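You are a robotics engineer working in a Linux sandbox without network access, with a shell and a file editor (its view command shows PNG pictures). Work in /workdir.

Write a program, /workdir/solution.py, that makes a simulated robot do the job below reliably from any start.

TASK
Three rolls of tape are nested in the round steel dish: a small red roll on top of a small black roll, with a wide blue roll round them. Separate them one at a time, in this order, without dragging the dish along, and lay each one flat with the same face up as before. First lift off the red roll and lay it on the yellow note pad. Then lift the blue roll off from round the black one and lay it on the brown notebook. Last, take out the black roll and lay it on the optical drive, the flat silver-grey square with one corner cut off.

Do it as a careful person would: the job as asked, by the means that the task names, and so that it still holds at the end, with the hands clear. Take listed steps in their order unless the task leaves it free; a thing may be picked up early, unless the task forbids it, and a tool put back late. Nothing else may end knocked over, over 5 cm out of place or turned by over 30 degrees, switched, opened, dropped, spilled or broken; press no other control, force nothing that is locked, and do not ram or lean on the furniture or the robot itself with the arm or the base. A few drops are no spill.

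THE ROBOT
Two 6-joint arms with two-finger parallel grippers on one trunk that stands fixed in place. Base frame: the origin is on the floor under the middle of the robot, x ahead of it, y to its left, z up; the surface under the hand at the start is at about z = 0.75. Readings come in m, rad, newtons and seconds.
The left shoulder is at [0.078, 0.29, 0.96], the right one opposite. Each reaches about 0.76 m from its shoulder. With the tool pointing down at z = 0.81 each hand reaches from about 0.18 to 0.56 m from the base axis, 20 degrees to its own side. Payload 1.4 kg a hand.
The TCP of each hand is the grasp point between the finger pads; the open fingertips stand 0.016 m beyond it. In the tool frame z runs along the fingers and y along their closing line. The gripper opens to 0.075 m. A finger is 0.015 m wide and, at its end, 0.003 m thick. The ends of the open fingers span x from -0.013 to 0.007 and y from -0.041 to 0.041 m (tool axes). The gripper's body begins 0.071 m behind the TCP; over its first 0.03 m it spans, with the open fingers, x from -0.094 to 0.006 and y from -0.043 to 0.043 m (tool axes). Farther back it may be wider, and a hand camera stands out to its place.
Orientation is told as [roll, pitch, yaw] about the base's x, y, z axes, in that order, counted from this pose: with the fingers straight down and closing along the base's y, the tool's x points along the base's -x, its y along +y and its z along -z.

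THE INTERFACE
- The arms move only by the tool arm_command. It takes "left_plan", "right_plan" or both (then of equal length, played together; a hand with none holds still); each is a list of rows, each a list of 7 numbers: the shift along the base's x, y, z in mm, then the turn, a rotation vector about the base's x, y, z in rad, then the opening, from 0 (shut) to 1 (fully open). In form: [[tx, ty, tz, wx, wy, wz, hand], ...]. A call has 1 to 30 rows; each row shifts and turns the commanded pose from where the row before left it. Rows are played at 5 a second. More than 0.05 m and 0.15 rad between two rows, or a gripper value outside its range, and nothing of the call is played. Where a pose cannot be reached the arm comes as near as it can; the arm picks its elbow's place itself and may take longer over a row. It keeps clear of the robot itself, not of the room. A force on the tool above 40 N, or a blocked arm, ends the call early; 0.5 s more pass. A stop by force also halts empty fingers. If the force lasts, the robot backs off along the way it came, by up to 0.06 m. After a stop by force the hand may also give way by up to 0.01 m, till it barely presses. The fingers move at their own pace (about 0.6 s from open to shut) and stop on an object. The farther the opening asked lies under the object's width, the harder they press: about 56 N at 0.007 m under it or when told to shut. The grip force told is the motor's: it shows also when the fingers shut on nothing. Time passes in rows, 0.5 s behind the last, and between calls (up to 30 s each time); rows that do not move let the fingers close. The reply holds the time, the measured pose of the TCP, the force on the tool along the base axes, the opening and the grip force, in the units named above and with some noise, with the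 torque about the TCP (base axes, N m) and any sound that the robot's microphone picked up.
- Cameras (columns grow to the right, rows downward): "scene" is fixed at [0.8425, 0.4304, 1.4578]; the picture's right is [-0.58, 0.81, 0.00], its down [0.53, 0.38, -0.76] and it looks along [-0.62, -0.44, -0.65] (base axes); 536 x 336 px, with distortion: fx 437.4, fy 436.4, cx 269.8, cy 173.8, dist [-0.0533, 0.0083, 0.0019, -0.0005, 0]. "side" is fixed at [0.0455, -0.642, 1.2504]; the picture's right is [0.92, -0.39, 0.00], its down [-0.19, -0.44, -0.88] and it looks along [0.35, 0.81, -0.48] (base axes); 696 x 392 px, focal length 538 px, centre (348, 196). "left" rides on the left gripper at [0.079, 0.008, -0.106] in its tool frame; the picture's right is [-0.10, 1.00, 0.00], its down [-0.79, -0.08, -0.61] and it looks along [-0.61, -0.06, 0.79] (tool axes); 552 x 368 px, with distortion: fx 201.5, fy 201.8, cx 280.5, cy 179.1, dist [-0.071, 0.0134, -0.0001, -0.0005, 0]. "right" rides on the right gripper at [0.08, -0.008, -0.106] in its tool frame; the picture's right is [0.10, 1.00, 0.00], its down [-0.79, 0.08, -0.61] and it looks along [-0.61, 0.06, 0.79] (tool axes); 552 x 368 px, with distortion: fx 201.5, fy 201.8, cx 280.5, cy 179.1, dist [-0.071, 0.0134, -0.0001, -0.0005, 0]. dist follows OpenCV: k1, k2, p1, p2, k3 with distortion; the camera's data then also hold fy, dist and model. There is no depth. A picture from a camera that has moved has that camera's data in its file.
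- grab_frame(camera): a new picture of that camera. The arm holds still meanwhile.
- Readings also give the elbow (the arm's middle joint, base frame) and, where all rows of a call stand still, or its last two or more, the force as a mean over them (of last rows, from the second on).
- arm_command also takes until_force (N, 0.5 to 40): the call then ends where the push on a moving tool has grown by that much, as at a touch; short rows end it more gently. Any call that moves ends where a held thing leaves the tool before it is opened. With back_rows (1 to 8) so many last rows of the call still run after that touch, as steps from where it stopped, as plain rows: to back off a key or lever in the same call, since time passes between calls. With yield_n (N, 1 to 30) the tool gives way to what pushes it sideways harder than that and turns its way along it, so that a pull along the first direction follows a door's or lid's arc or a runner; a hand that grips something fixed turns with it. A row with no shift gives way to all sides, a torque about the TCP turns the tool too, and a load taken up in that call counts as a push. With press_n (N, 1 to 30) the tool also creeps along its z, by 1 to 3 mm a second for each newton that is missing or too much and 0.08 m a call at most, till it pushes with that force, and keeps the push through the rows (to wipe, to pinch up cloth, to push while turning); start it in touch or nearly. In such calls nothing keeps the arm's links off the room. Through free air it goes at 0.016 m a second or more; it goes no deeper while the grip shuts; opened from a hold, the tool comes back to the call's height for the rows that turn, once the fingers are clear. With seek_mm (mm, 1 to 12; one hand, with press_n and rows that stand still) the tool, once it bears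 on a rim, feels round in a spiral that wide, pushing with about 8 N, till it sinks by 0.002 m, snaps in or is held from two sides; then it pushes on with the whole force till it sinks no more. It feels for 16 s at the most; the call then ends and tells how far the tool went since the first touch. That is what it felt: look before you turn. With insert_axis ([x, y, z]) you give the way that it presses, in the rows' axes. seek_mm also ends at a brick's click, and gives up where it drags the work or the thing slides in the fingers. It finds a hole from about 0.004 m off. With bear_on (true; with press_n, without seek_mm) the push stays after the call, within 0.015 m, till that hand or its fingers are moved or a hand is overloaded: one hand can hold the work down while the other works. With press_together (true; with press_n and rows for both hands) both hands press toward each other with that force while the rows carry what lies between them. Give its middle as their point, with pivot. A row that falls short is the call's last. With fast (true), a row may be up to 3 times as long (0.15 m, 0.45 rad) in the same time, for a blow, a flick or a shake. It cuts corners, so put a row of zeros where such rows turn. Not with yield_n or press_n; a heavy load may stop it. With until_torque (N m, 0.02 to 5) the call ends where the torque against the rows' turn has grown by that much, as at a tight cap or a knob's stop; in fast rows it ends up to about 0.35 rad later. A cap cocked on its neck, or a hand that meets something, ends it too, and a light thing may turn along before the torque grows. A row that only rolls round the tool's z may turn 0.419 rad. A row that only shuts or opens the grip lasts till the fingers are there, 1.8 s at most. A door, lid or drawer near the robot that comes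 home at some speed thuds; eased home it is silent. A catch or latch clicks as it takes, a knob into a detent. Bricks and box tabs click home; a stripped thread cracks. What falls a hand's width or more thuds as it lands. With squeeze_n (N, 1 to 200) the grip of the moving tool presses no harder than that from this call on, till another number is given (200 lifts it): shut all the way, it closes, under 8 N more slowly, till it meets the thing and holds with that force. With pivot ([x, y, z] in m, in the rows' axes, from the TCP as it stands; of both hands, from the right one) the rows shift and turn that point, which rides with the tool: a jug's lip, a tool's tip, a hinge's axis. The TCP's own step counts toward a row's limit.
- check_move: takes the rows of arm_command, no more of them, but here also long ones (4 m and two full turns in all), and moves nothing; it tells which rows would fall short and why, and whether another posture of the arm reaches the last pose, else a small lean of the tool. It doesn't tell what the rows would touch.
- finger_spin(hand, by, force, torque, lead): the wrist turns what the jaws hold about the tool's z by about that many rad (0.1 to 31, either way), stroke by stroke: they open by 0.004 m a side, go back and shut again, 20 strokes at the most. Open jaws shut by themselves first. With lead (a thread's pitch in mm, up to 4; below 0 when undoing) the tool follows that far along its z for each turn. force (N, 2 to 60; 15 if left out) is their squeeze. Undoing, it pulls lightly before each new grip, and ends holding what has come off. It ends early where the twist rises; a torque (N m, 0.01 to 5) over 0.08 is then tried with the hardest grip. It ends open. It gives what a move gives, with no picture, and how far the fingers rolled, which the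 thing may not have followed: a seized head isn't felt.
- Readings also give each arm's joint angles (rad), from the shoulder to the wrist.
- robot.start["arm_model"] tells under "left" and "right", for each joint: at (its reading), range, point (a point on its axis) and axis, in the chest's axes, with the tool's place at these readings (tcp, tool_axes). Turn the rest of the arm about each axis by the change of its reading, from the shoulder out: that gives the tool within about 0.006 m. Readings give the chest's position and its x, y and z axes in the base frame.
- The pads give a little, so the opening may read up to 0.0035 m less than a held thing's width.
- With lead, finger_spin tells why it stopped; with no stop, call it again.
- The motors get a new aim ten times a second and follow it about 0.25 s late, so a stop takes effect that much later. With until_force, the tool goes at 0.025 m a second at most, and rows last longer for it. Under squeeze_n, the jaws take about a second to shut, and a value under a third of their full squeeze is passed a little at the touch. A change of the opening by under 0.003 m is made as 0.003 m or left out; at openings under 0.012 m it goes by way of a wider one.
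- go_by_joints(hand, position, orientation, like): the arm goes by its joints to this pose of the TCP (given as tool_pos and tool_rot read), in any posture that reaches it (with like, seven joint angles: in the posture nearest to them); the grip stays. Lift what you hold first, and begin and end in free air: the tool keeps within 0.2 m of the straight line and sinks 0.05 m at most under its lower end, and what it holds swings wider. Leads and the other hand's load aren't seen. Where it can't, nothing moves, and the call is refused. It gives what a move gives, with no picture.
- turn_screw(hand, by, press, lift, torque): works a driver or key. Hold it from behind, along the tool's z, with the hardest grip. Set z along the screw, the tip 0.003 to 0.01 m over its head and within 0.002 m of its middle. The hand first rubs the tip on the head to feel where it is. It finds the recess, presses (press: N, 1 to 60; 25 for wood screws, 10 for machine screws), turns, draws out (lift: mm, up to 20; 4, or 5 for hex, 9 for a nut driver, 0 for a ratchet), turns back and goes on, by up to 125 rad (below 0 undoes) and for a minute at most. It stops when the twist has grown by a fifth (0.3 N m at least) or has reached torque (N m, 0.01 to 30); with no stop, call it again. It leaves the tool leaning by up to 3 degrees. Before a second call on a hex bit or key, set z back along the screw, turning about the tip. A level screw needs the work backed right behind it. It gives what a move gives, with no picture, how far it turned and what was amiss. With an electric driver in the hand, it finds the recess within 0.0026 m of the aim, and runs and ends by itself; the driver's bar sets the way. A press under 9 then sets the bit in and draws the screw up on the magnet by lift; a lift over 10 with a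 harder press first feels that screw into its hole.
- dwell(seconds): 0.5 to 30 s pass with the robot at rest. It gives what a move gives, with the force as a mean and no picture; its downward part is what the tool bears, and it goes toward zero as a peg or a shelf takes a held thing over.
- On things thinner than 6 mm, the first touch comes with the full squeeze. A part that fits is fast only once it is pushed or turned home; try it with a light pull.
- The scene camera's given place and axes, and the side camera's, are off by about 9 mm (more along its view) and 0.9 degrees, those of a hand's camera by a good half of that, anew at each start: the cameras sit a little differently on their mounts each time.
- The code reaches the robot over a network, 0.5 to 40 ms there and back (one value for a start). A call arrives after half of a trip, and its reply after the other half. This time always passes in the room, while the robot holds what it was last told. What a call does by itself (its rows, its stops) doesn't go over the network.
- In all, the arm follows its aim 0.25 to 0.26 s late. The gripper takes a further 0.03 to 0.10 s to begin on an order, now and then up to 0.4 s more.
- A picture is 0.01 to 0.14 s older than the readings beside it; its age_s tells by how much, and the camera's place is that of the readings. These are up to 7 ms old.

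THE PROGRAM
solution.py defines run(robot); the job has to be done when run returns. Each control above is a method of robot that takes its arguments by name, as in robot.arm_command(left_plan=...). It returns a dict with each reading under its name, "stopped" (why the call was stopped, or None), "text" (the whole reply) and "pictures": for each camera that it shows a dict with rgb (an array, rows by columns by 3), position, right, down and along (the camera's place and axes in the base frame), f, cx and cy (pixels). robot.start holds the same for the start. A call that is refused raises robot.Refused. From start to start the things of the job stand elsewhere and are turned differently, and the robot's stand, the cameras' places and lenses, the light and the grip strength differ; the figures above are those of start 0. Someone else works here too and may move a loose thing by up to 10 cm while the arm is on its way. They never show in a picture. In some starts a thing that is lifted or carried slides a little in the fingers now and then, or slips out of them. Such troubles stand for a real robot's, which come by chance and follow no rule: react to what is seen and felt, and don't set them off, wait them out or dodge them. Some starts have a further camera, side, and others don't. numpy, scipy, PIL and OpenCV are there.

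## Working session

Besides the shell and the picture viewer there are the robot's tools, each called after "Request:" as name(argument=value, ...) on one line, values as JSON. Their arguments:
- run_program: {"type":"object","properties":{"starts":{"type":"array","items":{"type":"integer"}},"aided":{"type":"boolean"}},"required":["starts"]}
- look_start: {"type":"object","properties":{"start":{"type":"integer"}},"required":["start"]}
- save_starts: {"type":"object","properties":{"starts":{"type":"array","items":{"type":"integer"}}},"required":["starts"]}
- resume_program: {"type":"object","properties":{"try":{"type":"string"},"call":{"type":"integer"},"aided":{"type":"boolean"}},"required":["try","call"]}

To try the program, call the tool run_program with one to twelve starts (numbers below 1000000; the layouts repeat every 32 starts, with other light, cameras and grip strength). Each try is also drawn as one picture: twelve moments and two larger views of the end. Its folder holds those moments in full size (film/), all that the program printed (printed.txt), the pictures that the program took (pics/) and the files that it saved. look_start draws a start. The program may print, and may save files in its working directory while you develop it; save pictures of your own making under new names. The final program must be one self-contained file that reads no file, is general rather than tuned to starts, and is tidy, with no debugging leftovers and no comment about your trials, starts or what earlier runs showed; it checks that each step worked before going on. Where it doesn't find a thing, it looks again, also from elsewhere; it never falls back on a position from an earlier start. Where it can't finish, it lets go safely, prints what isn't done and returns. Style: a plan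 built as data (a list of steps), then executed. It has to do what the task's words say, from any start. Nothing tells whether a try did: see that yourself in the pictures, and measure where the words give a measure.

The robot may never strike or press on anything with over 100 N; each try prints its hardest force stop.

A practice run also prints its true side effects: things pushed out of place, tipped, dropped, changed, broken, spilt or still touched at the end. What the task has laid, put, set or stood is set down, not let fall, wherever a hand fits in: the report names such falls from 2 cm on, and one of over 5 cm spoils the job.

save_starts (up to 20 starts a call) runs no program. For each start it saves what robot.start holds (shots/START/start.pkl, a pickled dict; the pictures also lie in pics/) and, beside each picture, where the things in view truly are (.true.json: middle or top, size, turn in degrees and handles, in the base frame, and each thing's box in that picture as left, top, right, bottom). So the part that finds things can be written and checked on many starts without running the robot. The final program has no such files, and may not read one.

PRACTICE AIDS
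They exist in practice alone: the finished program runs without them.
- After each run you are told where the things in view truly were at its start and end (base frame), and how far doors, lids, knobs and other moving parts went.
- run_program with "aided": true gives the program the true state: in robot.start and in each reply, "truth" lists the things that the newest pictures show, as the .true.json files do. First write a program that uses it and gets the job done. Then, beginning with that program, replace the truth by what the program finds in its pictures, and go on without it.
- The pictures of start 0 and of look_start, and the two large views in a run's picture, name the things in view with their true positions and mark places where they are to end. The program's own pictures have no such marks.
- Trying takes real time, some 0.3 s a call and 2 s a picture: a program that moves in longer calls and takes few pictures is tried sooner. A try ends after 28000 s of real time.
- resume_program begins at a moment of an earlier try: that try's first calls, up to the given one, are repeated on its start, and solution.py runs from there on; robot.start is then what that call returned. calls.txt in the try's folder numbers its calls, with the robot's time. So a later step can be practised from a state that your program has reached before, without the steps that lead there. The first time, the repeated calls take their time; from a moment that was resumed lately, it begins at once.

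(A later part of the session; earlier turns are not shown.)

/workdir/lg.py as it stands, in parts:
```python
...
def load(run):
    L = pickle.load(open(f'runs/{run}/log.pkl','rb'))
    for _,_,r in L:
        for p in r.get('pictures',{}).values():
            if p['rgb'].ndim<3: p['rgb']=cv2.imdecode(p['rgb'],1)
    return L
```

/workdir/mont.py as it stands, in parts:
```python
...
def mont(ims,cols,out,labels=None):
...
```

```bash
cd /workdir && cat src/e_hand.py
```

```text
# ---------------------------------------------------------------- arms and hands

# A finger in the tool frame: how thick it is along z, and where its far edge runs (mm).
FINGER_FRONT = 6.0
FINGER_THICKNESS = ((-70, -50, -10.5, 14), (23.5, 23.0, 7.1, 2.85))
FINGER_FAR_EDGE = ((-70, -35, -15, 0, 8, 14), (-90, -49.6, -32.4, -19.7, -11.0, -2.4))
FINGER_RECESS = ((-35, 14), (2.3, -0.16))
FINGER_APEX = (5.0, 1.5, 16.0)
FIRST_DOUBT = np.diag([0.007, 0.04, 0.04]) ** 2
DOUBT_PER_LOOK, DOUBT_PER_METRE = np.array([0.0005, 0.003, 0.003]), np.array([0.012, 0.07, 0.07])
JOINT_LAG = np.array([0.003, 0.008, 0.007, 0.005, 0.0035, 0.004])


def finger_edges(width, side, z):
    """Points at these heights on a finger's outer front edge, inner front edge and far edge (m)."""
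    z = np.asarray(z, float)
    front = np.full_like(z, FINGER_FRONT)
    edges = [(front, np.interp(z, *FINGER_THICKNESS)), (front, 0 * z),
             (np.interp(z, *FINGER_FAR_EDGE), np.interp(z, *FINGER_RECESS))]
    return np.array([np.c_[x, side * (500 * width + y), z] for x, y in edges]) / 1000


def finger_outline(width):
    brighter, parts = np.full(3, -1 / 3), []
    for side in (-1, 1):
        outer = finger_edges(width, side, np.linspace(14, -48, 32))[0]
        far = finger_edges(width, side, np.linspace(14, -32, 20))[2]
        apex = np.tile(np.add(FINGER_APEX, [0, 500 * width, 0]) * [1, side, 1] / 1000, (4, 1))
        parts += [(outer, unit(np.gradient(outer, axis=0)), (0, side, 0), brighter),
                  (far, unit(np.gradient(far, axis=0)), (0, -side, 0), brighter),
                  (apex, (0, 1, 0), UP, brighter)]
    return Outline.join(parts)


def tool_pose(position, heading, lean):
    """The tool facing this heading, its fingers leaning that far forward from straight down."""
    return pose(position, turn(UP * heading) @ turn([0, -lean, 0]) @ FINGERS_DOWN)


class Linkage:
    """The joints of one arm: which poses they reach and how they move the tool."""

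    def __init__(self, model, chest):
        self.moving = np.flatnonzero(np.linalg.norm(model["axis"], axis=1) > 0.5)
        self.at, self.range = np.array(model["at"])[self.moving], np.array(model["range"])[self.moving]
        self.points = carry(chest, model["point"])[self.moving]
        self.axes = unit(np.array(model["axis"])[self.moving] @ chest[:3, :3].T)
        self.tool = chest @ pose(model["tcp"], np.transpose(model["tool_axes"]))
        self.foot = self.points[0] * [1, 1, 0]

    def outward(self, points):
        return unit(points * [1, 1, 0] - self.foot)

    def bearing(self, point):
        return np.arctan2(point[1] - self.foot[1], point[0] - self.foot[0])

    def forward(self, angles):
        """Tool positions, rotations and Jacobians for rows of joint angles."""
        rotation, shift = np.tile(np.eye(3), (len(angles), 1, 1)), np.zeros((len(angles), 3))
        hinges = []
        for axis, point, change in zip(self.axes, self.points, (angles - self.at).T):
            hinges.append((rotation @ axis, rotation @ point + shift))
            rotation = rotation @ Rotation.from_rotvec(np.outer(change, axis)).as_matrix()
            shift = hinges[-1][1] - rotation @ point
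        position = rotation @ self.tool[:3, 3] + shift
        jacobian = np.stack([np.c_[np.cross(axis, position - point), axis] for axis, point in hinges], -1)
        return position, rotation @ self.tool[:3, :3], jacobian

    def reaches(self, positions, rotations):
        """Which of these poses the arm reaches with its joints clear of their ends."""
        weights = np.repeat([1.0, 0.2], 3)
        angles = np.tile(self.at, (len(positions), 1))
        for _ in range(25):
            position, rotation, jacobian = self.forward(angles)
            miss = weights * np.c_[positions - position, turn_vector(rotations @ rotation.transpose(0, 2, 1))]
            scaled = weights[:, None] * jacobian
            transposed = scaled.transpose(0, 2, 1)
            step = np.linalg.solve(transposed @ scaled + 1e-4 * np.eye(6), transposed @ miss[..., None])[..., 0]
            step /= np.maximum(1, np.abs(step).max(1, keepdims=True) / 0.35)
            angles = np.clip(angles + step, self.range[:, 0] + 0.06, self.range[:, 1] - 0.06)
        return np.linalg.norm(miss, axis=1) < 0.0005


class Hand:
    """One arm with its gripper and camera.

    The tool truly lies some millimetres and degrees from its readings. The pictures correct that:
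    lift is added to the read height, skew turns the read orientation, and doubt holds the variances
    that are left in the height and the two tilts.
    """

    def __init__(self, robot, name):
        start = robot.start
        self.robot, self.name = robot, name
        self.linkage = Linkage(start["arm_model"][name], pose(start["chest position"], np.transpose(start["chest axes"])))
        self.take_readings(start)
        self.aim, self.opening = self.read, FULL_OPENING
        self.lift, self.skew, self.doubt = 0.0, np.eye(3), FIRST_DOUBT
        self.aligned_at = self.read
        self.given_mount = self.mount = inverse(self.read) @ View(start["pictures"][name]).pose

    def take_readings(self, reply):
        rotation = Rotation.from_euler("xyz", reply[f"{self.name}_tool_rot"]).as_matrix()
        self.read = pose(reply[f"{self.name}_tool_pos"], rotation @ FINGERS_DOWN)
        self.angles = np.array(reply[f"{self.name}_joint angles"])[self.linkage.moving]
        self.width = reply[f"{self.name}_width"]

    @property
    def tool(self):
        return pose(self.read[:3, 3] + self.lift * UP, self.skew @ self.read[:3, :3])

    def as_read(self, goal):
        return pose(goal[:3, 3] - self.lift * UP, self.skew.T @ goal[:3, :3])

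    def reaches(self, goals, spare=0.006):
        """Which of these tool poses are in reach, with some way to spare."""
        positions = goals[:, :3, 3] + spare * self.linkage.outward(goals[:, :3, 3])
        return self.linkage.reaches(positions, self.skew.T @ goals[:, :3, :3])

    def drawn_in(self, goal):
        """The goal, drawn toward the arm's foot as far as it takes to reach it."""
        goals = np.tile(goal, (40, 1, 1))
        goals[:, :3, 3] -= np.outer(np.arange(40) * 0.004, self.linkage.outward(goal[:3, 3]))
        return goals[self.reaches(goals, spare=0.003).argmax()]

    def play(self, aims, **options):
        """Send the arm through these poses and let it come to rest; False if it was stopped or fell short."""
        aims = aims + aims[-1:] * 2
        for first in range(0, len(aims), 30):
            rows = []
            for aim in aims[first:first + 30]:
                step, self.aim = difference(aim, self.aim), aim
                rows.append([*(step[:3] * 1000).tolist(), *step[3:].tolist(), float(self.opening / FULL_OPENING)])
            reply = self.robot.arm_command(**{f"{self.name}_plan": rows}, **options)
            self.take_readings(reply)
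            if reply["stopped"] or "out of reach" in reply["text"]:
                self.aim = self.read
                return False
        return True

    def sweep(self, aim, pace, **options):
        """Go to a commanded pose along an arc about the arm's foot, starting and ending gently."""
        def coordinates(frame):
            radius = np.linalg.norm(frame[:2, 3] - self.linkage.foot[:2])
            angles = Rotation.from_matrix(frame[:3, :3] @ FINGERS_DOWN).as_euler("xyz")
            return np.r_[radius, self.linkage.bearing(frame[:3, 3]), frame[2, 3], angles]

        start = coordinates(self.aim)
        change = coordinates(aim) - start
        length = np.linalg.norm(change[:3] * [1, start[0] + max(change[0], 0), 1])
        count = int(np.ceil(1.3 * max(length / pace, np.abs(change[3:]).sum() / 0.13, 1e-6)))
        time = np.arange(1, count + 1) / count
        progress = 0.4 * time + 0.6 * time ** 2 * (3 - 2 * time)
        aims = [pose(self.linkage.foot + [radius * np.cos(bearing), radius * np.sin(bearing), z],
                     Rotation.from_euler("xyz", angles).as_matrix() @ FINGERS_DOWN)
                for radius, bearing, z, *angles in start + np.outer(progress, change)]
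        return self.play(aims, **options)

    def move(self, goal, pace=0.04, **options):
        """Go to a true tool pose, leading each joint that has to move by the lag of its friction."""
        jacobian = self.linkage.forward(self.angles[None])[2][0]
        to_joints = np.linalg.solve(jacobian.T @ jacobian + 1e-5 * np.eye(6), jacobian.T)
        target = self.as_read(goal)
        if np.linalg.norm(difference(target, self.read)[:3]) > 0.09:
            return self.sweep(target, pace, **options)
        needed = to_joints @ difference(target, self.read)
        lag = np.clip(to_joints @ difference(self.aim, self.read), -3 * JOINT_LAG, 3 * JOINT_LAG)
        lead = np.sign(needed) * np.maximum(JOINT_LAG, lag * np.sign(needed))
        return self.sweep(nudged(target, jacobian @ np.where(np.abs(needed) > 0.001, lead, lag)), pace, **options)

    def settle(self, goal, tolerance, pace=0.02):
        """Go to a true tool pose and correct until the readings are within the tolerance."""
        for _ in range(4):
            if not self.move(goal, pace):
                return False
            if np.linalg.norm(goal[:3, 3] - self.tool[:3, 3]) < tolerance:
                break
        return True

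    def rise(self, height, pace=0.02):
        return self.move(self.drawn_in(nudged(self.tool, np.r_[height * UP, 0, 0, 0])), pace)

    def set_opening(self, opening, **options):
        self.opening = opening
        return self.play([self.aim], **options)

    def look(self):
        view = View(self.robot.grab_frame(camera=self.name)["pictures"][self.name])
        self.read = view.pose @ inverse(self.given_mount)
        view.pose = self.tool @ self.mount
        for side in (-1, 1):
            for part in ((16, 14, 0, -10), (-10, -50, -70)):
                view.cover(carry(self.tool, finger_edges(self.width, side, part).reshape(-1, 3)))
        view.cover(carry(self.tool, list(product((-0.094, 0.008), (-0.062, 0.062), (-0.064, -0.11)))))
        return view

    def leverage(self, frame):
        """How a thing seems to move when the tool is shifted and turned about the TCP."""
        matrix = np.eye(6)
        matrix[:3, 3:] = np.cross(np.eye(3), frame[:3, 3] - self.tool[:3, 3]).T
        return matrix

    def expect(self, frame, sideways, heading_degrees):
        """How far from this pose a flat thing may seem to lie, given the doubt about the tool."""
        change = difference(self.read, self.aligned_at)
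        way = np.linalg.norm(change[:3]) + 0.1 * np.linalg.norm(change[3:])
        covariance = spread_of(sideways, 0, 0, heading_degrees)
        covariance[2:5, 2:5] = self.doubt + np.diag((DOUBT_PER_LOOK + min(way, 0.3) * DOUBT_PER_METRE) ** 2)
        return self.leverage(frame) @ covariance @ self.leverage(frame).T

    def align(self, match, level):
        """Correct the tool's pose by a thing that lies flat at this level, and return the thing's true pose."""
        back = np.linalg.inv(self.leverage(match.pose))
        self.doubt, self.aligned_at = (back @ match.covariance @ back.T)[2:5, 2:5], self.read
        seen = inverse(self.tool) @ match.pose
        self.skew = turn_onto(match.pose[:3, 2], UP) @ self.skew
        self.lift += level - (self.tool @ seen)[2, 3]
        return self.tool @ seen

    def calibrate(self):
        """Find where the camera truly sits, from the outline of the fingers at two openings."""
        sights = []
        for opening in (0.045, FULL_OPENING):
            self.set_opening(opening)
            view = View(self.robot.grab_frame(camera=self.name)["pictures"][self.name])
            self.given_mount = inverse(self.read) @ view.pose
            sights.append((view, finger_outline(self.width)))
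        for view, _ in sights:
            view.pose = self.given_mount
        spread = spread_of(0.006, 0.006, 0.4, 0.4)
        shifts = product((-0.012, -0.006, 0, 0.006, 0.012), (-0.009, -0.003, 0.003, 0.009))
        matches = [fit_outline(sights, pose(self.given_mount[:3, :3] @ [right, down, 0]), pose(), spread, (9, 7, 5, 3, 2, 1.5), 120)
                   for down, right in shifts]
        best = max(matches, key=lambda match: match.agreement)
        self.mount = inverse(best.pose) @ self.given_mount
        return best.agreement
```

```bash
cd /workdir && cat src/f_job.py src/z_dev.py
```

```text
# ---------------------------------------------------------------- grips

PINCH = np.array([-0.001, 0.0, 0.010])
TIP_CORNERS = np.array([[0.005, 0.0, 0.016], [-0.002, 0.0, 0.016]])
GRIP_DEPTH = {RED: 0.013, BLUE: 0.015, BLACK: 0.014}
LEANS = np.radians([15, 20, 25, 30, 35, 40])
SWINGS = np.radians([0, 15, -15, 30, -30, 45, -45, 60, -60])
CARRY_LEVEL = DISH_RIM + 0.014
IN_HAND = spread_of(0.01, 0.01, 6, 5)


class Setback(Exception):
    """A step did not work; the job goes on from what the cameras show."""


def lying(centre, heading, normal=UP):
    return pose(centre, turn_onto(UP, normal) @ turn(UP * heading))


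def raised(frame, height):
    return pose(frame[:3, 3] + height * UP, frame[:3, :3])


def hold_on(roll, lean, side):
    """The tool's pose in the roll's frame: across the whole roll, or on the wall at one side."""
    rotation = tool_pose((0, 0, 0), 0, lean)[:3, :3]
    wall = (roll.hole + roll.radius) / 2 + 0.0002
    lowest = (TIP_CORNERS @ rotation.T)[:, 2].min()
    return pose([-(rotation @ PINCH)[0], side * wall, -lowest - GRIP_DEPTH[roll]], rotation)


def hand_body(width):
    """Points on the fingers and round the camera, in the tool frame."""
    fingers = [finger_edges(width, side, (16, 8, 0, -10, -25, -50)).reshape(-1, 3) for side in (-1, 1)]
    return np.vstack(fingers + [list(product((0.062, 0.106), (-0.028, 0.028), (-0.092, -0.135)))])


@dataclass
class Grip:
    hand: Hand
    hold: np.ndarray
    heading: float
    cost: float

    def tool_at(self, roll_pose):
        return lying(roll_pose[:3, 3], self.heading, roll_pose[:3, 2]) @ self.hold


# ---------------------------------------------------------------- the job

class Job:
    def __init__(self, robot):
        self.robot = robot
        self.hands = [Hand(robot, name) for name in ("left", "right")]
        self.poses = {}
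        self.dish = None
        self.scene_shift = np.zeros(3)

    def park(self, hand, swing=120):
        side = np.sign(hand.linkage.foot[1])
        goal = tool_pose([0.13, side * 0.57, 0.96], side * np.radians(swing), 0)
        if np.linalg.norm(goal[:3, 3] - hand.read[:3, 3]) > 0.03:
            if hand.read[2, 3] < 0.87:
                hand.rise(0.88 - hand.read[2, 3], pace=0.04)
            hand.move(goal, pace=0.045)

    def prepare(self):
        for hand in self.hands:
            self.park(hand)
            quality = hand.calibrate()
            note("calib", hand.name, quality, difference(hand.mount, hand.given_mount) * 1000)

    def survey(self):
        view = View(self.robot.grab_frame(camera="scene")["pictures"]["scene"])
        levels = {RED: DISH_FLOOR + 2 * RED.height, BLUE: DISH_FLOOR + BLUE.height}
        for thing in (RED, BLUE, PAD, NOTEBOOK, DRIVE):
            match = search(view, thing, levels.get(thing, TABLE + thing.height))
            self.poses[thing] = match.pose
        self.dish = self.poses[BLUE][:3, 3].copy()
        self.poses[BLACK] = raised(self.poses[RED], -RED.height)

    def clearance(self, goals, width):
        points = np.einsum("nij,pj->npi", goals[:, :3, :3], hand_body(width)) + goals[:, None, :3, 3]
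        beside = np.linalg.norm(points[..., :2] - self.dish[:2], axis=-1) - DISH_RADIUS
        return np.maximum(beside, points[..., 2] - DISH_RIM).min(1)

    def laying_options(self, hand, roll, support, hold, spare):
        centre = self.poses[support][:3, 3] + roll.height * UP
        shortfalls = np.array([0, 0.004, 0.008, 0.013, 0.018, 0.024])
        options = list(product(shortfalls, SWINGS))
        frames = np.array([lying(centre - short * hand.linkage.outward(centre), hand.linkage.bearing(centre) + swing)
                           for short, swing in options])
        goals = frames @ hold
        costs = np.array([short / 0.0025 + abs(swing) for short, swing in options])
        costs += np.maximum(0, 0.012 - self.clearance(goals, 0.034 if roll.by_wall else FULL_OPENING)) / 0.002
        costs[~hand.reaches(raised_all(goals, 0.008), spare)] = np.inf
        return frames[costs.argmin()], costs.min()

    def choose_grip(self, roll, support, hands):
        grips = []
        centre, normal = self.poses[roll][:3, 3], self.poses[roll][:3, 2]
        for hand, side, lean in product(hands, (-1, 1) if roll.by_wall else (0,), LEANS):
            cost = (lean - LEANS[0]) / np.radians(5) + np.linalg.norm(centre[:2] - hand.linkage.foot[:2]) / 0.2
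            if grips and cost > min(grip.cost for grip in grips):
                continue
            hold = hold_on(roll, lean, side)
            headings = hand.linkage.bearing(centre) + SWINGS
            goals = np.array([lying(centre, heading, normal) @ hold for heading in headings])
            costs = np.where(hand.reaches(raised_all(goals, 0.04), 0.01), 2 * np.abs(SWINGS), np.inf)
            if np.isfinite(costs.min()):
                cost += costs.min() + self.laying_options(hand, roll, support, hold, 0.012)[1]
                grips.append(Grip(hand, hold, headings[costs.argmin()], cost))
        if not grips or not np.isfinite(min(grip.cost for grip in grips)):
            raise Setback(f"no hand reaches both the {roll.name} and the {support.name}")
        return min(grips, key=lambda grip: grip.cost)

    def sight(self, hand, view, thing, distance, seen=0.25):
        """Find a thing at its known place or within this distance of it; tell how far off it was."""
        known = self.poses[thing]
        level = known[2, 3]
        stayed = best_of([match_from(view, thing, known, hand.expect(known, 0.004, 3))], 0.1)
        moved = best_of((match_from(view, thing, place, hand.expect(place, 0.02, 15))
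                         for place in likely_places(view, thing, level, around(known, distance), 4)), seen)
        match = stayed if stayed and (not moved or moved.worth < 1.15 * stayed.worth) else moved
        show(view, thing, match)
        if match is None:
            raise Setback(f"the {thing.name} is not where it was")
        self.poses[thing] = hand.align(match, level)
        report(hand, thing, self.poses[thing], known, match is stayed)
        return self.poses[thing][:3, 3] - known[:3, 3]

    def sight_roll(self, hand, roll, distance):
        return self.sight(hand, hand.look(), roll, distance)

    def pick(self, roll, support):
        grip = self.choose_grip(roll, support, self.hands)
        hand = grip.hand
        for other in self.hands:
            if other is not hand:
                self.park(other)
        hand.opening = FULL_OPENING
        above = raised(grip.tool_at(self.poses[roll]), 0.085)
        above[:3, 3] -= 0.03 * turn(UP * grip.heading)[:, 0]
        hand.move(hand.drawn_in(above), pace=0.045)
        shift = self.sight_roll(hand, roll, 0.13)
        self.dish = self.dish + shift
        for thing in self.poses:
            if thing is not roll and (roll is RED or isinstance(thing, Roll)):
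                self.poses[thing] = nudged(self.poses[thing], np.r_[shift, 0, 0, 0])
        grip = self.choose_grip(roll, support, [hand])
        note("grip", roll.name, hand.name, grip.cost, np.degrees(grip.heading), grip.hold[:3, 3] * 1000, np.degrees(np.arcsin(grip.hold[0, 2])))
        hand.opening = 0.0225 if roll.by_wall else FULL_OPENING
        depth = GRIP_DEPTH[roll]
        tolerance = 0.0007 if roll.by_wall else 0.0015
        hand.move(raised(grip.tool_at(self.poses[roll]), depth + 0.025), pace=0.025)
        self.sight_roll(hand, roll, 0.13)
        for _ in range(5):
            hand.settle(raised(grip.tool_at(self.poses[roll]), depth + 0.005), tolerance, pace=0.01)
            self.sight_roll(hand, roll, 0.02)
            miss = (inverse(hand.tool) @ raised(grip.tool_at(self.poses[roll]), depth + 0.005))[:3, 3]
            note("miss", miss * 1000, np.degrees(turn_vector(hand.skew)))
            if abs(miss[1]) < tolerance and np.linalg.norm(miss) < 0.0025:
                break
        hand.move(grip.tool_at(self.poses[roll]), pace=0.006)
        self.sight_roll(hand, roll, 0.02)
        note("down", difference(grip.tool_at(self.poses[roll]), hand.tool)[:3] * 1000)
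        hand.set_opening(0.0)
        note("shut", hand.width)
        self.held = inverse(hand.tool) @ self.poses[roll]
        self.sight_held(hand, roll)
        if not hand.rise(CARRY_LEVEL + roll.height - self.poses[roll][2, 3], pace=0.008):
            raise Setback("lift stopped")
        return hand

    def sight_held(self, hand, roll):
        view = hand.look()
        expected = hand.tool @ self.held
        guesses = [expected] + [nudged(expected, np.r_[0.005 * axis, 0, 0, 0]) for axis in np.vstack([np.eye(3), -np.eye(3)])]
        match = best_of(match_from(view, roll, guess, IN_HAND, expected) for guess in guesses)
        show(view, roll, match)
        if match is None:
            raise Setback(f"the {roll.name} is not in the hand")
        normal = match.pose[:3, 2]
        forward = unit(np.cross(hand.tool[:3, 1], normal))
        self.poses[roll] = pose(match.pose[:3, 3], np.c_[forward, np.cross(normal, forward), normal])
        self.held = inverse(hand.tool) @ self.poses[roll]
        note("held", (inverse(self.held))[:3, 3] * 1000, np.degrees(np.arcsin(inverse(self.held)[[0, 2], [2, 1]])), hand.width)
        view.cover(carry(self.poses[roll], roll.corners()))
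        return view

    def vantage(self, hand, view, thing, goal):
        """The tool pose near the goal from which most of the thing's outline is in view."""
        points = carry(self.poses[thing], thing.outline_from(UP).points)
        to_camera = view.pose @ inverse(hand.mount)
        best, best_worth = goal, -1
        options = []
        for ahead, aside, swing in product((-0.08, -0.04, 0), (-0.16, -0.12, -0.08, -0.04, 0, 0.04, 0.08, 0.12, 0.16), (-0.4, 0, 0.4)):
            outward = hand.linkage.outward(goal[:3, 3])
            options.append(nudged(goal, np.r_[ahead * outward + aside * np.cross(UP, outward), swing * UP]))
        options = np.array(options)
        for option in options[hand.reaches(options) & (options[:, 0, 3] > 0.3)]:
            pixels = view.project(carry(to_camera @ inverse(option), points))
            share = sample(cv2.erode(view.free, np.ones((15, 15))), pixels).mean()
            way = np.linalg.norm(option[:3, 3] - goal[:3, 3]) * 2 + np.linalg.norm(option[:3, 3] - hand.tool[:3, 3])
            if share - way > best_worth:
                best, best_worth = option, share - way
        return best

    def lay(self, hand, roll, support):
        def goal():
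            return self.laying_options(hand, roll, support, inverse(self.held), 0.004)[0] @ inverse(self.held)

        def above():
            return hand.drawn_in(raised(goal(), CARRY_LEVEL - self.poses[support][2, 3]))

        if not hand.move(self.vantage(hand, self.sight_held(hand, roll), support, above()), pace=0.025):
            raise Setback("carry stopped")
        self.sight(hand, self.sight_held(hand, roll), support, 0.13)
        if not hand.move(above(), pace=0.025):
            raise Setback("carry stopped")
        self.sight(hand, self.sight_held(hand, roll), support, 0.13, 0.6)
        for height in (0.025, 0.008):
            hand.settle(hand.drawn_in(raised(goal(), height)), 0.002, pace=0.012)
            self.sight(hand, self.sight_held(hand, roll), support, 0.03, 0.6)
        final = goal()
        hand.move(raised(final, -0.003), pace=0.004)
        note("touch", difference(final, hand.tool)[:3] * 1000)
        self.sight_held(hand, roll)
        hand.set_opening(0.034 if roll.by_wall else FULL_OPENING)
        hand.rise(0.03, pace=0.01)
        hand.rise(0.05, pace=0.03)
        self.poses[roll] = lying(np.r_[self.poses[roll][:2, 3], self.poses[support][2, 3] + roll.height], 0)
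        self.sight_roll(hand, roll, 0.03)
        note("laid", (self.poses[roll] - self.poses[support])[:3, 3] * 1000)

    def shift_roll(self, roll, support):
        self.lay(self.pick(roll, support), roll, support)

    def withdraw(self):
        for hand in self.hands:
            self.park(hand)


def raised_all(frames, height):
    return pose(height * UP) @ frames


PLAN = [
    (Job.prepare, ()),
    (Job.survey, ()),
    (Job.shift_roll, (RED, PAD)),
    (Job.shift_roll, (BLUE, NOTEBOOK)),
    (Job.shift_roll, (BLACK, DRIVE)),
    (Job.withdraw, ()),
]


def run(robot):
    job = Job(robot)
    for action, arguments in PLAN:
        try:
            action(job, *arguments)
        except Setback as setback:
            print("Not done:", setback)
            robot.dwell(seconds=1)
            for camera in ("scene", "left", "right"):
                robot.grab_frame(camera=camera)
            job.withdraw()
            robot.grab_frame(camera="scene")
            return


# ---- development only
import pickle as _pickle, os as _os, traceback as _tb
np.set_printoptions(precision=2, suppress=True, linewidth=170)
_LOG = []; _N = [0]; _NOTES = open('notes.txt', 'w') if __name__ != 'replay' else None
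def note(*a):
    print(_N[0], *[('%.4g' % x if isinstance(x, float) else x) for x in a], file=_NOTES, flush=True)
def show(view, thing, match):
    note('  see', thing.name, None if match is None else np.array([match.seen, match.agreement, match.colours]))
    if __name__ == 'replay' and not _os.environ.get('SHOW'): return
    _os.makedirs('ov', exist_ok=True)
    im = cv2.resize((view.rgb[..., ::-1] * (0.75 + 0.25 * view.free[..., None])).astype(np.uint8), None, fx=1.5, fy=1.5)
    if match is not None:
        for p in view.project(carry(match.pose, thing.outline_from(carry(inverse(match.pose), view.pose[:3, 3])).points)):
            cv2.circle(im, tuple(np.round((p + .5) * 1.5 - .5).astype(int).tolist()), 0, (0, 255, 0), -1)
    cv2.imwrite('ov/%03d_%s.jpg' % (_N[0], thing.name.split()[0]), im, [1, 92])
_TRUTH = {}
_NAMES = {'yellow note pad': 'sticky notes', 'brown notebook': 'brown notebook', 'optical drive': 'optical drive', 'blue roll': 'masking tape', 'red roll': 'insulating tape', 'black roll': 'insulating tape'}
def report(hand, thing, frame, known, stayed):
    errs = [(frame[:2, 3] - t['centre'][:2]) * 1000 for t in _TRUTH.get('now', []) if t['name'] == _NAMES[thing.name]]
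    note('    at', frame[:3, 3].round(3).tolist(), 'stay' if stayed else 'MOVE', 'd', (frame - known)[:2, 3] * 1000, 'err', min(errs, key=np.linalg.norm).round(1) if errs else None,
         'lift %.1f' % (hand.lift * 1000), 'skew', np.degrees(turn_vector(hand.skew))[:2], 'sd', (np.sqrt(np.diag(hand.doubt)) * [1000, 57.3, 57.3]).round(1))
class _Spy:
    def __init__(s, robot): s._r = robot; s.start = robot.start; s.Refused = robot.Refused; _LOG.append(('start', {}, robot.start))
    def __getattr__(s, name):
        def call(**k):
            r = getattr(s._r, name)(**k); _N[0] += 1; _LOG.append((name, k, r))
            if 'truth' in r and name == 'grab_frame': _TRUTH['now'] = r['truth']['things'] if isinstance(r['truth'], dict) else r['truth']
            odd = [l[:170] for l in r['text'].split('\n') if name != 'grab_frame' and not l.startswith(('left_', 'right_', 'clock', 'chest')) and 'joints allow' not in l]
            if r.get('stopped') or odd: note('   !!', r.get('clock'), odd or r['stopped'])
            return r
        return call
_run = run
def run(robot):
    try: _run(_Spy(robot))
    except Exception: note(_tb.format_exc()); raise
    finally:
        if __name__ != 'replay':
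            for _, _, r in _LOG:
                for p in r.get('pictures', {}).values(): p['rgb'] = cv2.imencode('.png', p['rgb'])[1]
            _pickle.dump(_LOG, open('log.pkl', 'wb'))
```

```bash
cd /workdir && cat t_scene.py lg.py replay.py dbg.py sm.py mont.py; ls runs; ls runs/009_start5; nproc; free -g
```

```text
import pickle,glob,sys,time,json
exec(''.join(open(f).read() for f in ['src/a_base.py','src/c_view.py','src/d_things.py']))
from ortho import truth
from lg import load
np.set_printoptions(precision=1,suppress=True,linewidth=170)
names={RED:'masking tape',BLUE:'masking tape',DISH:'masking tape',PAD:'sticky notes',NOTEBOOK:'brown notebook',DRIVE:'optical drive'}
def pics(cam):
    for s in sorted(int(x[6:]) for x in glob.glob('shots/*')):
        d=pickle.load(open(f'shots/{s}/start.pkl','rb'))
        if cam in d['pictures']: yield s,d['pictures'][cam]
    if cam=='scene':
      for r in sorted(glob.glob('runs/00[79]_*')):
        L=load(r[5:]); yield int(r.split('start')[1]),[x[2]['pictures']['scene'] for x in L[1:] if x[1].get('camera')=='scene'][0]
for cam in sys.argv[1:]:
  S={t:[] for t in names};F={t:[0] for t in names};t0=time.time()
  for s,p in pics(cam):
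    T=truth(s);V=View(p);E={}
    for th,n in names.items():
        Ms=[match_from(V,th,g,spread_of(.02,.001,.1,15)) for g in flat_guesses(V,th,FIRST_LEVELS[th],WORK_AREA)]
        F[th]+=[m.worth for m in convincing(Ms) if np.linalg.norm(m.pose[:2,3]-T[n]['centre'][:2])>.06]
        M=best_of(convincing(Ms))
        if M is None: print(cam,s,th.name,'missing',[np.round([m.seen,m.agreement,m.colours],2).tolist() for m in Ms[:2]]) if th is not DISH else 0;continue
        E[th]=e=(M.pose[:2,3]-T[n]['centre'][:2])*1000
        rel=e-E.get(RED,e);S[th].append([M.seen,M.agreement,M.colours,np.hypot(*e)/100,np.hypot(*rel)/100])
        if np.hypot(*rel)>20 or np.hypot(*e)>50: print(cam,s,th.name,e,np.round(S[th][-1],2).tolist())
  for th in S: print(th.name,len(S[th]),'min',np.min(S[th],0).round(2).tolist(),'med',np.median(S[th],0).round(2).tolist(),'max',np.max(S[th],0).round(2).tolist()[3:],'false %.2f'%max(F[th]))
  print(time.time()-t0)
import pickle, cv2, numpy as np
def load(run):
    L = pickle.load(open(f'runs/{run}/log.pkl','rb'))
    for _,_,r in L:
        for p in r.get('pictures',{}).values():
            if p['rgb'].ndim<3: p['rgb']=cv2.imdecode(p['rgb'],1)
    return L
import sys,os
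from lg import *
class End(Exception): pass
class Fake:
    class Refused(Exception): pass
    def __init__(s,L,stop): s.L=L; s.i=0; s.start=L[0][2]; s.stop=stop
    def __getattr__(s,name):
        def call(**k):
            s.i+=1
            if s.i>=len(s.L) or s.i>s.stop: raise End()
            assert s.L[s.i][0]==name,(s.i,s.L[s.i][0],name)
            return s.L[s.i][2]
        return call
def replay(run,stop=9999,src=None,patch=None,quiet=True):
    G={'__name__':'replay'}
    import types; m=types.ModuleType('replay'); sys.modules['replay']=m; G=m.__dict__
    exec(compile(open(src or f'runs/{run}/solution.py').read(),src or f'runs/{run}/solution.py','exec'),G)
    if quiet: G['_NOTES']=open('/dev/null','w')
    F=Fake(load(run),stop); G['F']=F
    if patch: patch(G)
    try: G['run'](F)
    except End: pass
    return G
from replay import *
from mont import mont
import sys
ims=[]
for a in sys.argv[1:]:
    run,n=a.split(':'); n=int(n); out=[]
    def patch(G):
        mf=G['match_from']
        def m(view,thing,guess,cov,prior=None):
            r=mf(view,thing,guess,cov,prior)
            if G['F'].i==n: out.append((view,thing,guess,r))
            return r
        G['match_from']=m
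    G=replay(run,n,patch=patch)
    th=out[-1][1]; out=[o for o in out if o[1] is th]; view=out[0][0]
    im=cv2.resize((view.rgb[...,::-1]*(.75+.25*view.free[...,None])).astype(np.uint8),None,fx=1.2,fy=1.2)
    for col,f in (((0,0,255),out[0][2]),((0,255,0),out[0][3].pose)):
        for p in view.project(G['carry'](f,th.outline_from(G['UP']).points)): cv2.circle(im,tuple(np.round((p+.5)*1.2-.5).astype(int).tolist()),0,col,-1)
    ims.append(im); print(a,[np.round([r.seen,r.agreement,r.colours],2).tolist() for *_,r in out])
mont(ims,2 if len(ims)<5 else 3,'v/m.png')
import sys,glob,re
for d in sys.argv[1:]:
    for r in sorted(glob.glob(f'runs/{d}_start*'),key=lambda r:int(r.split('start')[1])):
        L=open(r+'/notes.txt').read().split('\n')
        print('==',r[5:],len(L),open(r+'/printed.txt').read().strip()[:200])
        for l in L:
            if re.search('laid|Trace|Error|setback|None$|MOVE',l) and not (('MOVE' in l) and max(abs(float(x)) for x in re.search(r' d \[(.*?)\]',l).group(1).split())<18) or ('!!' in l and 'as much as was asked' not in l): print('  ',l[:230])
import cv2,sys,numpy as np
def mont(ims,cols,out,labels=None):
    h=max(i.shape[0] for i in ims); w=max(i.shape[1] for i in ims)
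    rows=(len(ims)+cols-1)//cols
    M=np.zeros((rows*h,cols*w,3),np.uint8)
    for k,i in enumerate(ims):
        i=i.copy()
        if labels: cv2.putText(i,str(labels[k]),(3,14),0,0.5,(0,255,255),1)
        M[k//cols*h:k//cols*h+i.shape[0],k%cols*w:k%cols*w+i.shape[1]]=i
    cv2.imwrite(out,M)
if __name__=='__main__':
    out=sys.argv[1];cols=int(sys.argv[2]);fs=sys.argv[3:]
    mont([cv2.imread(f) for f in fs],cols,out,[f[-28:] for f in fs])
003_start0
004_start0
005_start1
005_start10
005_start15
005_start16
005_start3
005_start8
006_start0
007_start0
007_start1
007_start2
007_start3
007_start4
007_start5
007_start6
007_start7
008_start0
008_start1
008_start3
008_start4
008_start5
008_start6
009_start10
009_start11
009_start12
009_start13
009_start14
009_start15
009_start16
009_start17
009_start3
009_start5
009_start8
009_start9
010_start11
011_start11
012_start11
013_start11
014_start11
calls.txt
film
film.png
log.pkl
notes.txt
ov
pics
printed.txt
solution.py
2
               total        used        free      shared  buff/cache   available
Mem:               3           0           3           0           0           3
Swap:              0           0           0
```

```bash
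cd /workdir && cat runs/009_start5/notes.txt | head -120; cat runs/009_start5/calls.txt | head -5; ls runs/009_start5/ov
```

```text
5 calib left 0.9722 [ 9.12 -2.88 -8.27 -2.42  2.56 -3.59]
10 calib right 0.9561 [ -2.19  -3.89  -0.81 -18.04  -5.22   5.16]
14   see red roll [1.   0.95 0.88]
14     at [0.347, -0.13, 0.802] MOVE d [10.16 -4.73] err [-2.9  1.2] lift -3.7 skew [-1.06 -0.22] sd [1.6 0.8 0.8]
14 grip red roll right 1.669 30.67 [-3.55  0.    3.75] 15
16   see red roll [1.   0.95 0.89]
16     at [0.348, -0.131, 0.802] stay d [ 0.91 -0.77] err [-2.   0.5] lift -2.9 skew [-1.16 -0.36] sd [0.6 0.5 0.5]
19   see red roll [1.   0.95 0.87]
19     at [0.348, -0.129, 0.802] stay d [-0.47  1.22] err [-2.5  1.7] lift -3.0 skew [-1.18 -0.4 ] sd [0.5 0.4 0.4]
19 miss [-1.77  1.48  0.6 ] [-1.18 -0.4  -0.  ]
21   see red roll [0.97 0.96 0.83]
21     at [0.347, -0.129, 0.802] stay d [-0.51  0.01] err [-3.   1.7] lift -2.5 skew [-1.19 -0.44] sd [0.4 0.3 0.3]
21 down [-0.19  1.12 -0.53]
22 shut 0.0607
23   see red roll [0.88 0.97 0.81]
23 held [-3.91  0.2   4.2 ] [15.16 -0.06] 0.0607
25   see red roll [0.88 0.9  0.87]
25 held [-3.92  0.18  4.25] [14.88  0.08] 0.0607
27   see red roll [0.88 0.78 0.91]
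27 held [-3.52  0.26  3.9 ] [14.96 -0.14] 0.0607
27   see yellow note pad [1.   0.88 0.91]
27     at [0.467, -0.399, 0.76] stay d [-1.53  1.17] err [-2.5 -2. ] lift -1.5 skew [-1.06 -0.03] sd [1.6 0.5 0.5]
29   see red roll [0.88 0.79 0.88]
29 held [-3.39  0.28  3.75] [15.21 -0.2 ] 0.0607
29   see yellow note pad [0.62 0.99 0.95]
29     at [0.47, -0.4, 0.76] stay d [ 2.27 -1.01] err [-0.2 -3. ] lift -1.3 skew [-0.91  0.1 ] sd [0.8 0.7 0.8]
31   see red roll [0.88 0.72 0.91]
31 held [-3.42  0.28  3.76] [15.23 -0.16] 0.0607
31   see yellow note pad [0.61 0.99 0.73]
31     at [0.47, -0.4, 0.76] stay d [-0.03  0.28] err [-0.3 -2.7] lift -1.2 skew [-0.88  0.15] sd [0.6 0.7 0.8]
33   see red roll [0.88 0.85 0.93]
33 held [-3.52  0.27  3.87] [15.23 -0.27] 0.0607
33   see yellow note pad [0.55 0.99 0.86]
33     at [0.469, -0.4, 0.76] stay d [-0.36  0.16] err [-0.6 -2.6] lift -1.1 skew [-0.82  0.18] sd [0.5 0.6 0.8]
34 touch [-0.09 -0.59 -0.39]
35   see red roll [0.88 0.92 0.94]
35 held [-3.45  0.28  3.76] [15.46 -0.18] 0.0607
39   see red roll [1.   0.88 0.96]
39     at [0.47, -0.399, 0.779] stay d [1.17 0.37] err [-0.9 -0.8] lift -2.5 skew [-0.69  0.64] sd [0.8 0.6 0.6]
39 laid [ 0.73  0.8  19.  ]
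41   see blue roll [0.93 0.92 0.98]
41     at [0.349, -0.13, 0.789] stay d [ 4.36 -1.05] err [-0.8  1.1] lift -2.1 skew [-1.25 -0.1 ] sd [0.9 0.4 0.4]
41 grip blue roll right 1.677 30.47 [ -3.55 -47.2    1.75] 15
43   see blue roll [0.88 0.93 0.98]
43     at [0.349, -0.13, 0.789] stay d [0.29 0.34] err [-0.5  1.5] lift -1.6 skew [-1.35 -0.22] sd [0.5 0.3 0.3]
48   see blue roll [0.81 0.94 0.96]
48     at [0.349, -0.13, 0.789] stay d [-0.01 -0.77] err [-0.5  0.7] lift -1.5 skew [-1.35 -0.29] sd [0.4 0.2 0.2]
48 miss [-1.34 -0.68  0.87] [-1.35 -0.29 -0.  ]
50   see blue roll [0.7  0.92 0.74]
50     at [0.349, -0.131, 0.789] stay d [ 0.01 -0.43] err [-0.5  1.3] lift -1.2 skew [-1.3  -0.27] sd [0.3 0.2 0.2]
50 down [1.19 0.94 1.36]
51 shut 0.0183
52   see blue roll [0.67 0.93 0.77]
52 held [ -3.79 -46.19   0.21] [14.84 -0.31] 0.0183
54   see blue roll [0.67 0.9  0.79]
54 held [ -3.58 -45.98  -0.25] [14.89 -0.15] 0.0183
56   see blue roll [0.67 0.89 0.79]
56 held [ -3.6  -46.05  -0.07] [14.93 -0.27] 0.0183
56   see brown notebook [0.98 0.96 0.92]
56     at [0.533, -0.111, 0.758] stay d [-5.69 -0.03] err [-3.8  0.8] lift -2.8 skew [-1.69 -0.25] sd [1.  0.3 0.4]
58   see blue roll [0.67 0.75 0.74]
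58 held [ -3.75 -46.29   0.43] [15.04 -0.46] 0.0183
58   see brown notebook [0.31 0.99 0.7 ]
58     at [0.537, -0.113, 0.758] stay d [ 3.81 -1.92] err [-0.  -1.2] lift -2.2 skew [-1.56 -0.03] sd [0.9 0.9 0.9]
63   see blue roll [0.67 0.93 0.74]
63 held [ -3.59 -46.13   0.17] [15.05 -0.43] 0.0183
63   see brown notebook [0.28 0.96 0.51]
63     at [0.538, -0.112, 0.758] stay d [0.95 0.9 ] err [ 0.9 -0.3] lift -2.6 skew [-1.58 -0.05] sd [0.7 0.9 0.8]
68   see blue roll [0.67 0.89 0.75]
68 held [ -3.57 -46.12   0.18] [15.06 -0.51] 0.0183
68   see brown notebook [0.25 0.96 0.69]
68     at [0.538, -0.112, 0.758] stay d [-0.25  0.12] err [ 0.7 -0.1] lift -2.8 skew [-1.55 -0.06] sd [0.7 0.9 0.8]
69 touch [1.65 0.74 1.08]
70   see blue roll [0.67 0.86 0.73]
70 held [ -3.43 -46.    -0.07] [15.07 -0.43] 0.0183
74   see blue roll [1.   0.92 0.97]
74     at [0.536, -0.114, 0.783] stay d [ 0.48 -0.33] err [-0.4  1.1] lift -2.7 skew [-1.33 -0.07] sd [0.6 0.4 0.4]
74 laid [-2.08 -1.81 25.  ]
79   see black roll [1.   0.84 0.92]
79     at [0.34, -0.147, 0.783] MOVE d [-11.63 -16.03] err [-10.2 -14.8] lift -10.8 skew [1.72 0.61] sd [2.5 1.2 1.3]
79 grip black roll left 2.636 -57.96 [-3.55  0.    2.75] 15
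81   see black roll [1.   0.92 0.96]
81     at [0.341, -0.146, 0.783] stay d [1.23 0.67] err [ -8.9 -14.2] lift -10.4 skew [2.42 0.93] sd [0.9 0.7 0.7]
86   see black roll [1.   0.94 0.97]
86     at [0.342, -0.145, 0.783] stay d [1.25 1.59] err [ -7.7 -12.6] lift -9.9 skew [2.78 1.12] sd [0.6 0.5 0.5]
86 miss [2.51 0.67 3.74] [ 2.78  1.12 -0.  ]
90   see black roll [1.   0.93 0.96]
90     at [0.343, -0.144, 0.783] stay d [1.06 0.15] err [ -6.6 -12.4] lift -10.2 skew [2.93 1.17] sd [0.5 0.4 0.5]
90 miss [-1.37  0.3   0.14] [ 2.93  1.17 -0.  ]
92   see black roll [1.   0.93 0.97]
92     at [0.343, -0.144, 0.783] stay d [-0.74  0.25] err [ -7.4 -12.2] lift -9.6 skew [3.07 1.21] sd [0.5 0.4 0.4]
92 down [-0.78 -0.34 -2.08]
93 shut 0.0605
94   see black roll [1.   0.94 0.98]
94 held [-4.54 -0.05  4.31] [13.82  0.03] 0.0605
96   see black roll [1.   0.94 0.98]
96 held [-4.48 -0.07  4.26] [13.85  0.09] 0.0605
98   see black roll [1.   0.9  0.94]
98 held [-4.35 -0.07  4.13] [13.81  0.06] 0.0605
98   see optical drive [0.95 0.85 0.99]
98     at [0.541, 0.087, 0.763] MOVE d [  1.12 -15.33] err [  2.9 -13.1] lift -7.9 skew [2.74 1.94] sd [1.6 0.3 0.5]
100   see black roll [1.   0.87 0.88]
100 held [-4.4  -0.09  4.26] [13.63  0.11] 0.0605
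100   see optical drive [0.74 0.83 0.96]
100     at [0.54, 0.097, 0.763] MOVE d [-0.62 10.23] err [ 2.3 -2.8] lift -6.1 skew [2.8  2.37] sd [0.8 0.7 0.7]
104   see black roll [1.   0.84 0.88]
104 held [-4.54 -0.08  4.4 ] [13.61  0.  ] 0.0605
104   see optical drive [0.69 0.82 0.91]
104     at [0.539, 0.095, 0.763] stay d [-1.41 -1.98] err [ 0.9 -4.8] lift -6.1 skew [2.51 2.4 ] sd [0.5 0.6 0.6]
108   see black roll [1.   0.95 0.95]
108 held [-4.6  -0.08  4.37] [13.82  0.05] 0.0605
108   see optical drive [0.71 0.8  0.94]
108     at [0.538, 0.094, 0.763] stay d [-0.85 -1.21] err [ 0. -6.] lift -5.2 skew [2.5  2.45] sd [0.5 0.5 0.4]
109 touch [-0.02  0.11 -0.45]
110   see black roll [1.   0.95 0.98]
110 held [-4.5  -0.08  4.4 ] [13.36 -0.01] 0.0605
114   see black roll [1.   0.89 0.94]
114     at [0.54, 0.095, 0.782] stay d [2.23 0.32] err [ 0.9 -6.5] lift -6.3 skew [2.52 2.68] sd [0.9 0.6 0.6]
114 laid [ 1.89  1.5  19.  ]
1 5.4 s arm_command
2 6.7 s arm_command
3 6.7 s grab_frame
4 8.0 s arm_command
5 8.0 s grab_frame
014_red.jpg
016_red.jpg
019_red.jpg
021_red.jpg
023_red.jpg
025_red.jpg
027_red.jpg
027_yellow.jpg
029_red.jpg
029_yellow.jpg
031_red.jpg
031_yellow.jpg
033_red.jpg
033_yellow.jpg
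035_red.jpg
039_red.jpg
041_blue.jpg
043_blue.jpg
048_blue.jpg
050_blue.jpg
052_blue.jpg
054_blue.jpg
056_blue.jpg
056_brown.jpg
058_blue.jpg
058_brown.jpg
063_blue.jpg
063_brown.jpg
068_blue.jpg
068_brown.jpg
070_blue.jpg
074_blue.jpg
079_black.jpg
081_black.jpg
086_black.jpg
090_black.jpg
092_black.jpg
094_black.jpg
096_black.jpg
098_black.jpg
098_optical.jpg
100_black.jpg
100_optical.jpg
104_black.jpg
104_optical.jpg
108_black.jpg
108_optical.jpg
110_black.jpg
114_black.jpg
```

```bash
cd /workdir && sed -i 's/  for th in S: print/  for th in [t for t in S if S[t]]: print/' t_scene.py && python3 t_scene.py scene side 2>&1 | tail -50
```

```text
red roll 60 min [1.0, 0.59, 0.65, 0.03, 0.0] med [1.0, 0.8, 0.82, 0.17, 0.0] max [0.39, 0.0] false 0.00
blue roll 60 min [1.0, 0.55, 0.58, 0.03, 0.0] med [1.0, 0.72, 0.81, 0.17, 0.01] max [0.41, 0.04] false 0.00
yellow note pad 60 min [1.0, 0.61, 0.73, 0.06, 0.0] med [1.0, 0.92, 0.94, 0.17, 0.04] max [0.45, 0.12] false 0.00
brown notebook 60 min [0.98, 0.65, 0.53, 0.04, 0.01] med [1.0, 0.87, 0.89, 0.16, 0.03] max [0.41, 0.09] false 0.44
optical drive 60 min [0.77, 0.54, 0.71, 0.04, 0.01] med [1.0, 0.79, 0.95, 0.16, 0.04] max [0.43, 0.14] false 0.37
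66.9546229839325
side 3 steel dish [ 231.4 -296. ] [1.0, 0.5, 0.4, 3.76, 3.78]
side 13 yellow note pad [ 12.4 -61.7] [1.0, 0.72, 0.65, 0.63, 0.19]
side 13 optical drive [ 11.  -19.4] [1.0, 0.65, 0.92, 0.22, 0.23]
side 17 blue roll missing [[1.0, 0.43, 0.57], [1.0, 0.43, 0.57]]
side 17 yellow note pad [ -1.2 -11.4] [1.0, 0.54, 0.71, 0.11, 0.2]
side 17 brown notebook missing [[1.0, 0.5, 0.65], [1.0, 0.36, 0.42]]
side 17 optical drive missing [[1.0, 0.5, 0.92], [1.0, 0.26, 0.85]]
side 18 blue roll missing [[1.0, 0.48, 0.58], [1.0, 0.48, 0.58]]
side 26 yellow note pad missing [[1.0, 0.77, 0.18], [0.0, 0.0, 1.0]]
red roll 40 min [1.0, 0.57, 0.62, 0.04, 0.0] med [1.0, 0.8, 0.83, 0.13, 0.0] max [0.44, 0.0] false 0.00
blue roll 38 min [1.0, 0.51, 0.46, 0.03, 0.0] med [1.0, 0.65, 0.67, 0.12, 0.01] max [0.42, 0.04] false 0.00
steel dish 3 min [1.0, 0.5, 0.34, 0.08, 0.02] med [1.0, 0.58, 0.4, 0.12, 0.03] max [3.76, 3.78] false 0.20
yellow note pad 39 min [1.0, 0.52, 0.49, 0.03, 0.01] med [1.0, 0.92, 0.82, 0.12, 0.04] max [0.63, 0.2] false 0.47
brown notebook 39 min [1.0, 0.61, 0.36, 0.02, 0.0] med [1.0, 0.89, 0.8, 0.11, 0.04] max [0.39, 0.12] false 0.34
optical drive 39 min [0.79, 0.53, 0.68, 0.02, 0.01] med [1.0, 0.79, 0.96, 0.1, 0.05] max [0.37, 0.23] false 0.00
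39.56127452850342
```

View /workdir/runs/009_start5/film.png

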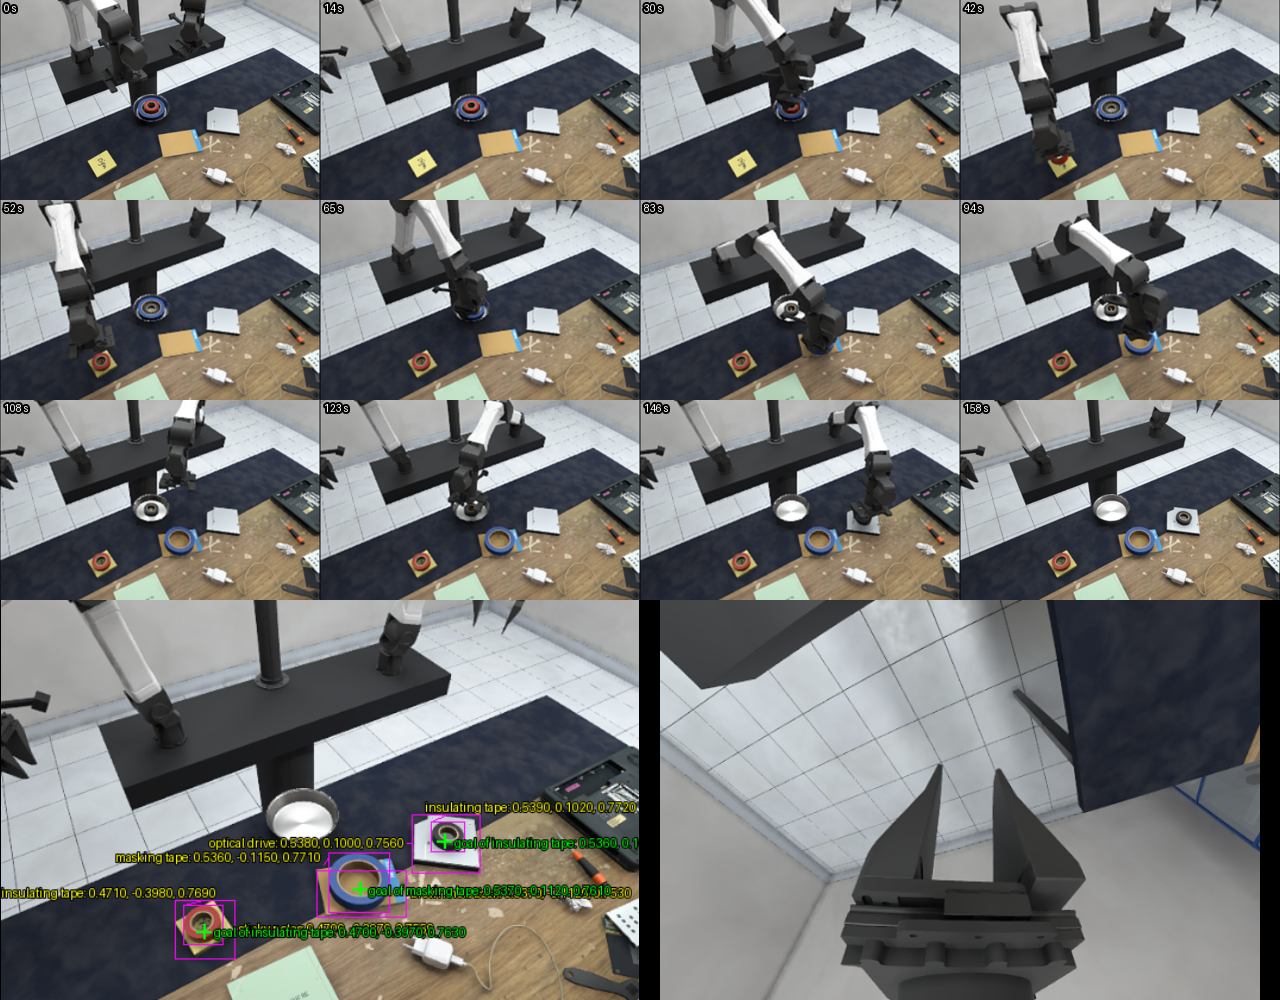

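```bash
cd /workdir && cat > t1.py <<'E'
from lg import *
from mont import mont
ims=[];lab=[]
for run,ns in (('009_start5',(14,41,79)),('009_start9',(14,)),('009_start10',(14,)),('009_start8',(14,))):
    L=load(run)
    for n in ns:
        while L[n][0]!='grab_frame': n+=1
        p=list(L[n][2]['pictures'].values())[0]; ims.append(p['rgb'][...,::-1]); lab.append(f'{run}:{n}')
mont(ims,3,'v/m.png',lab)
E
python3 t1.py
```

```text
(no output)
```

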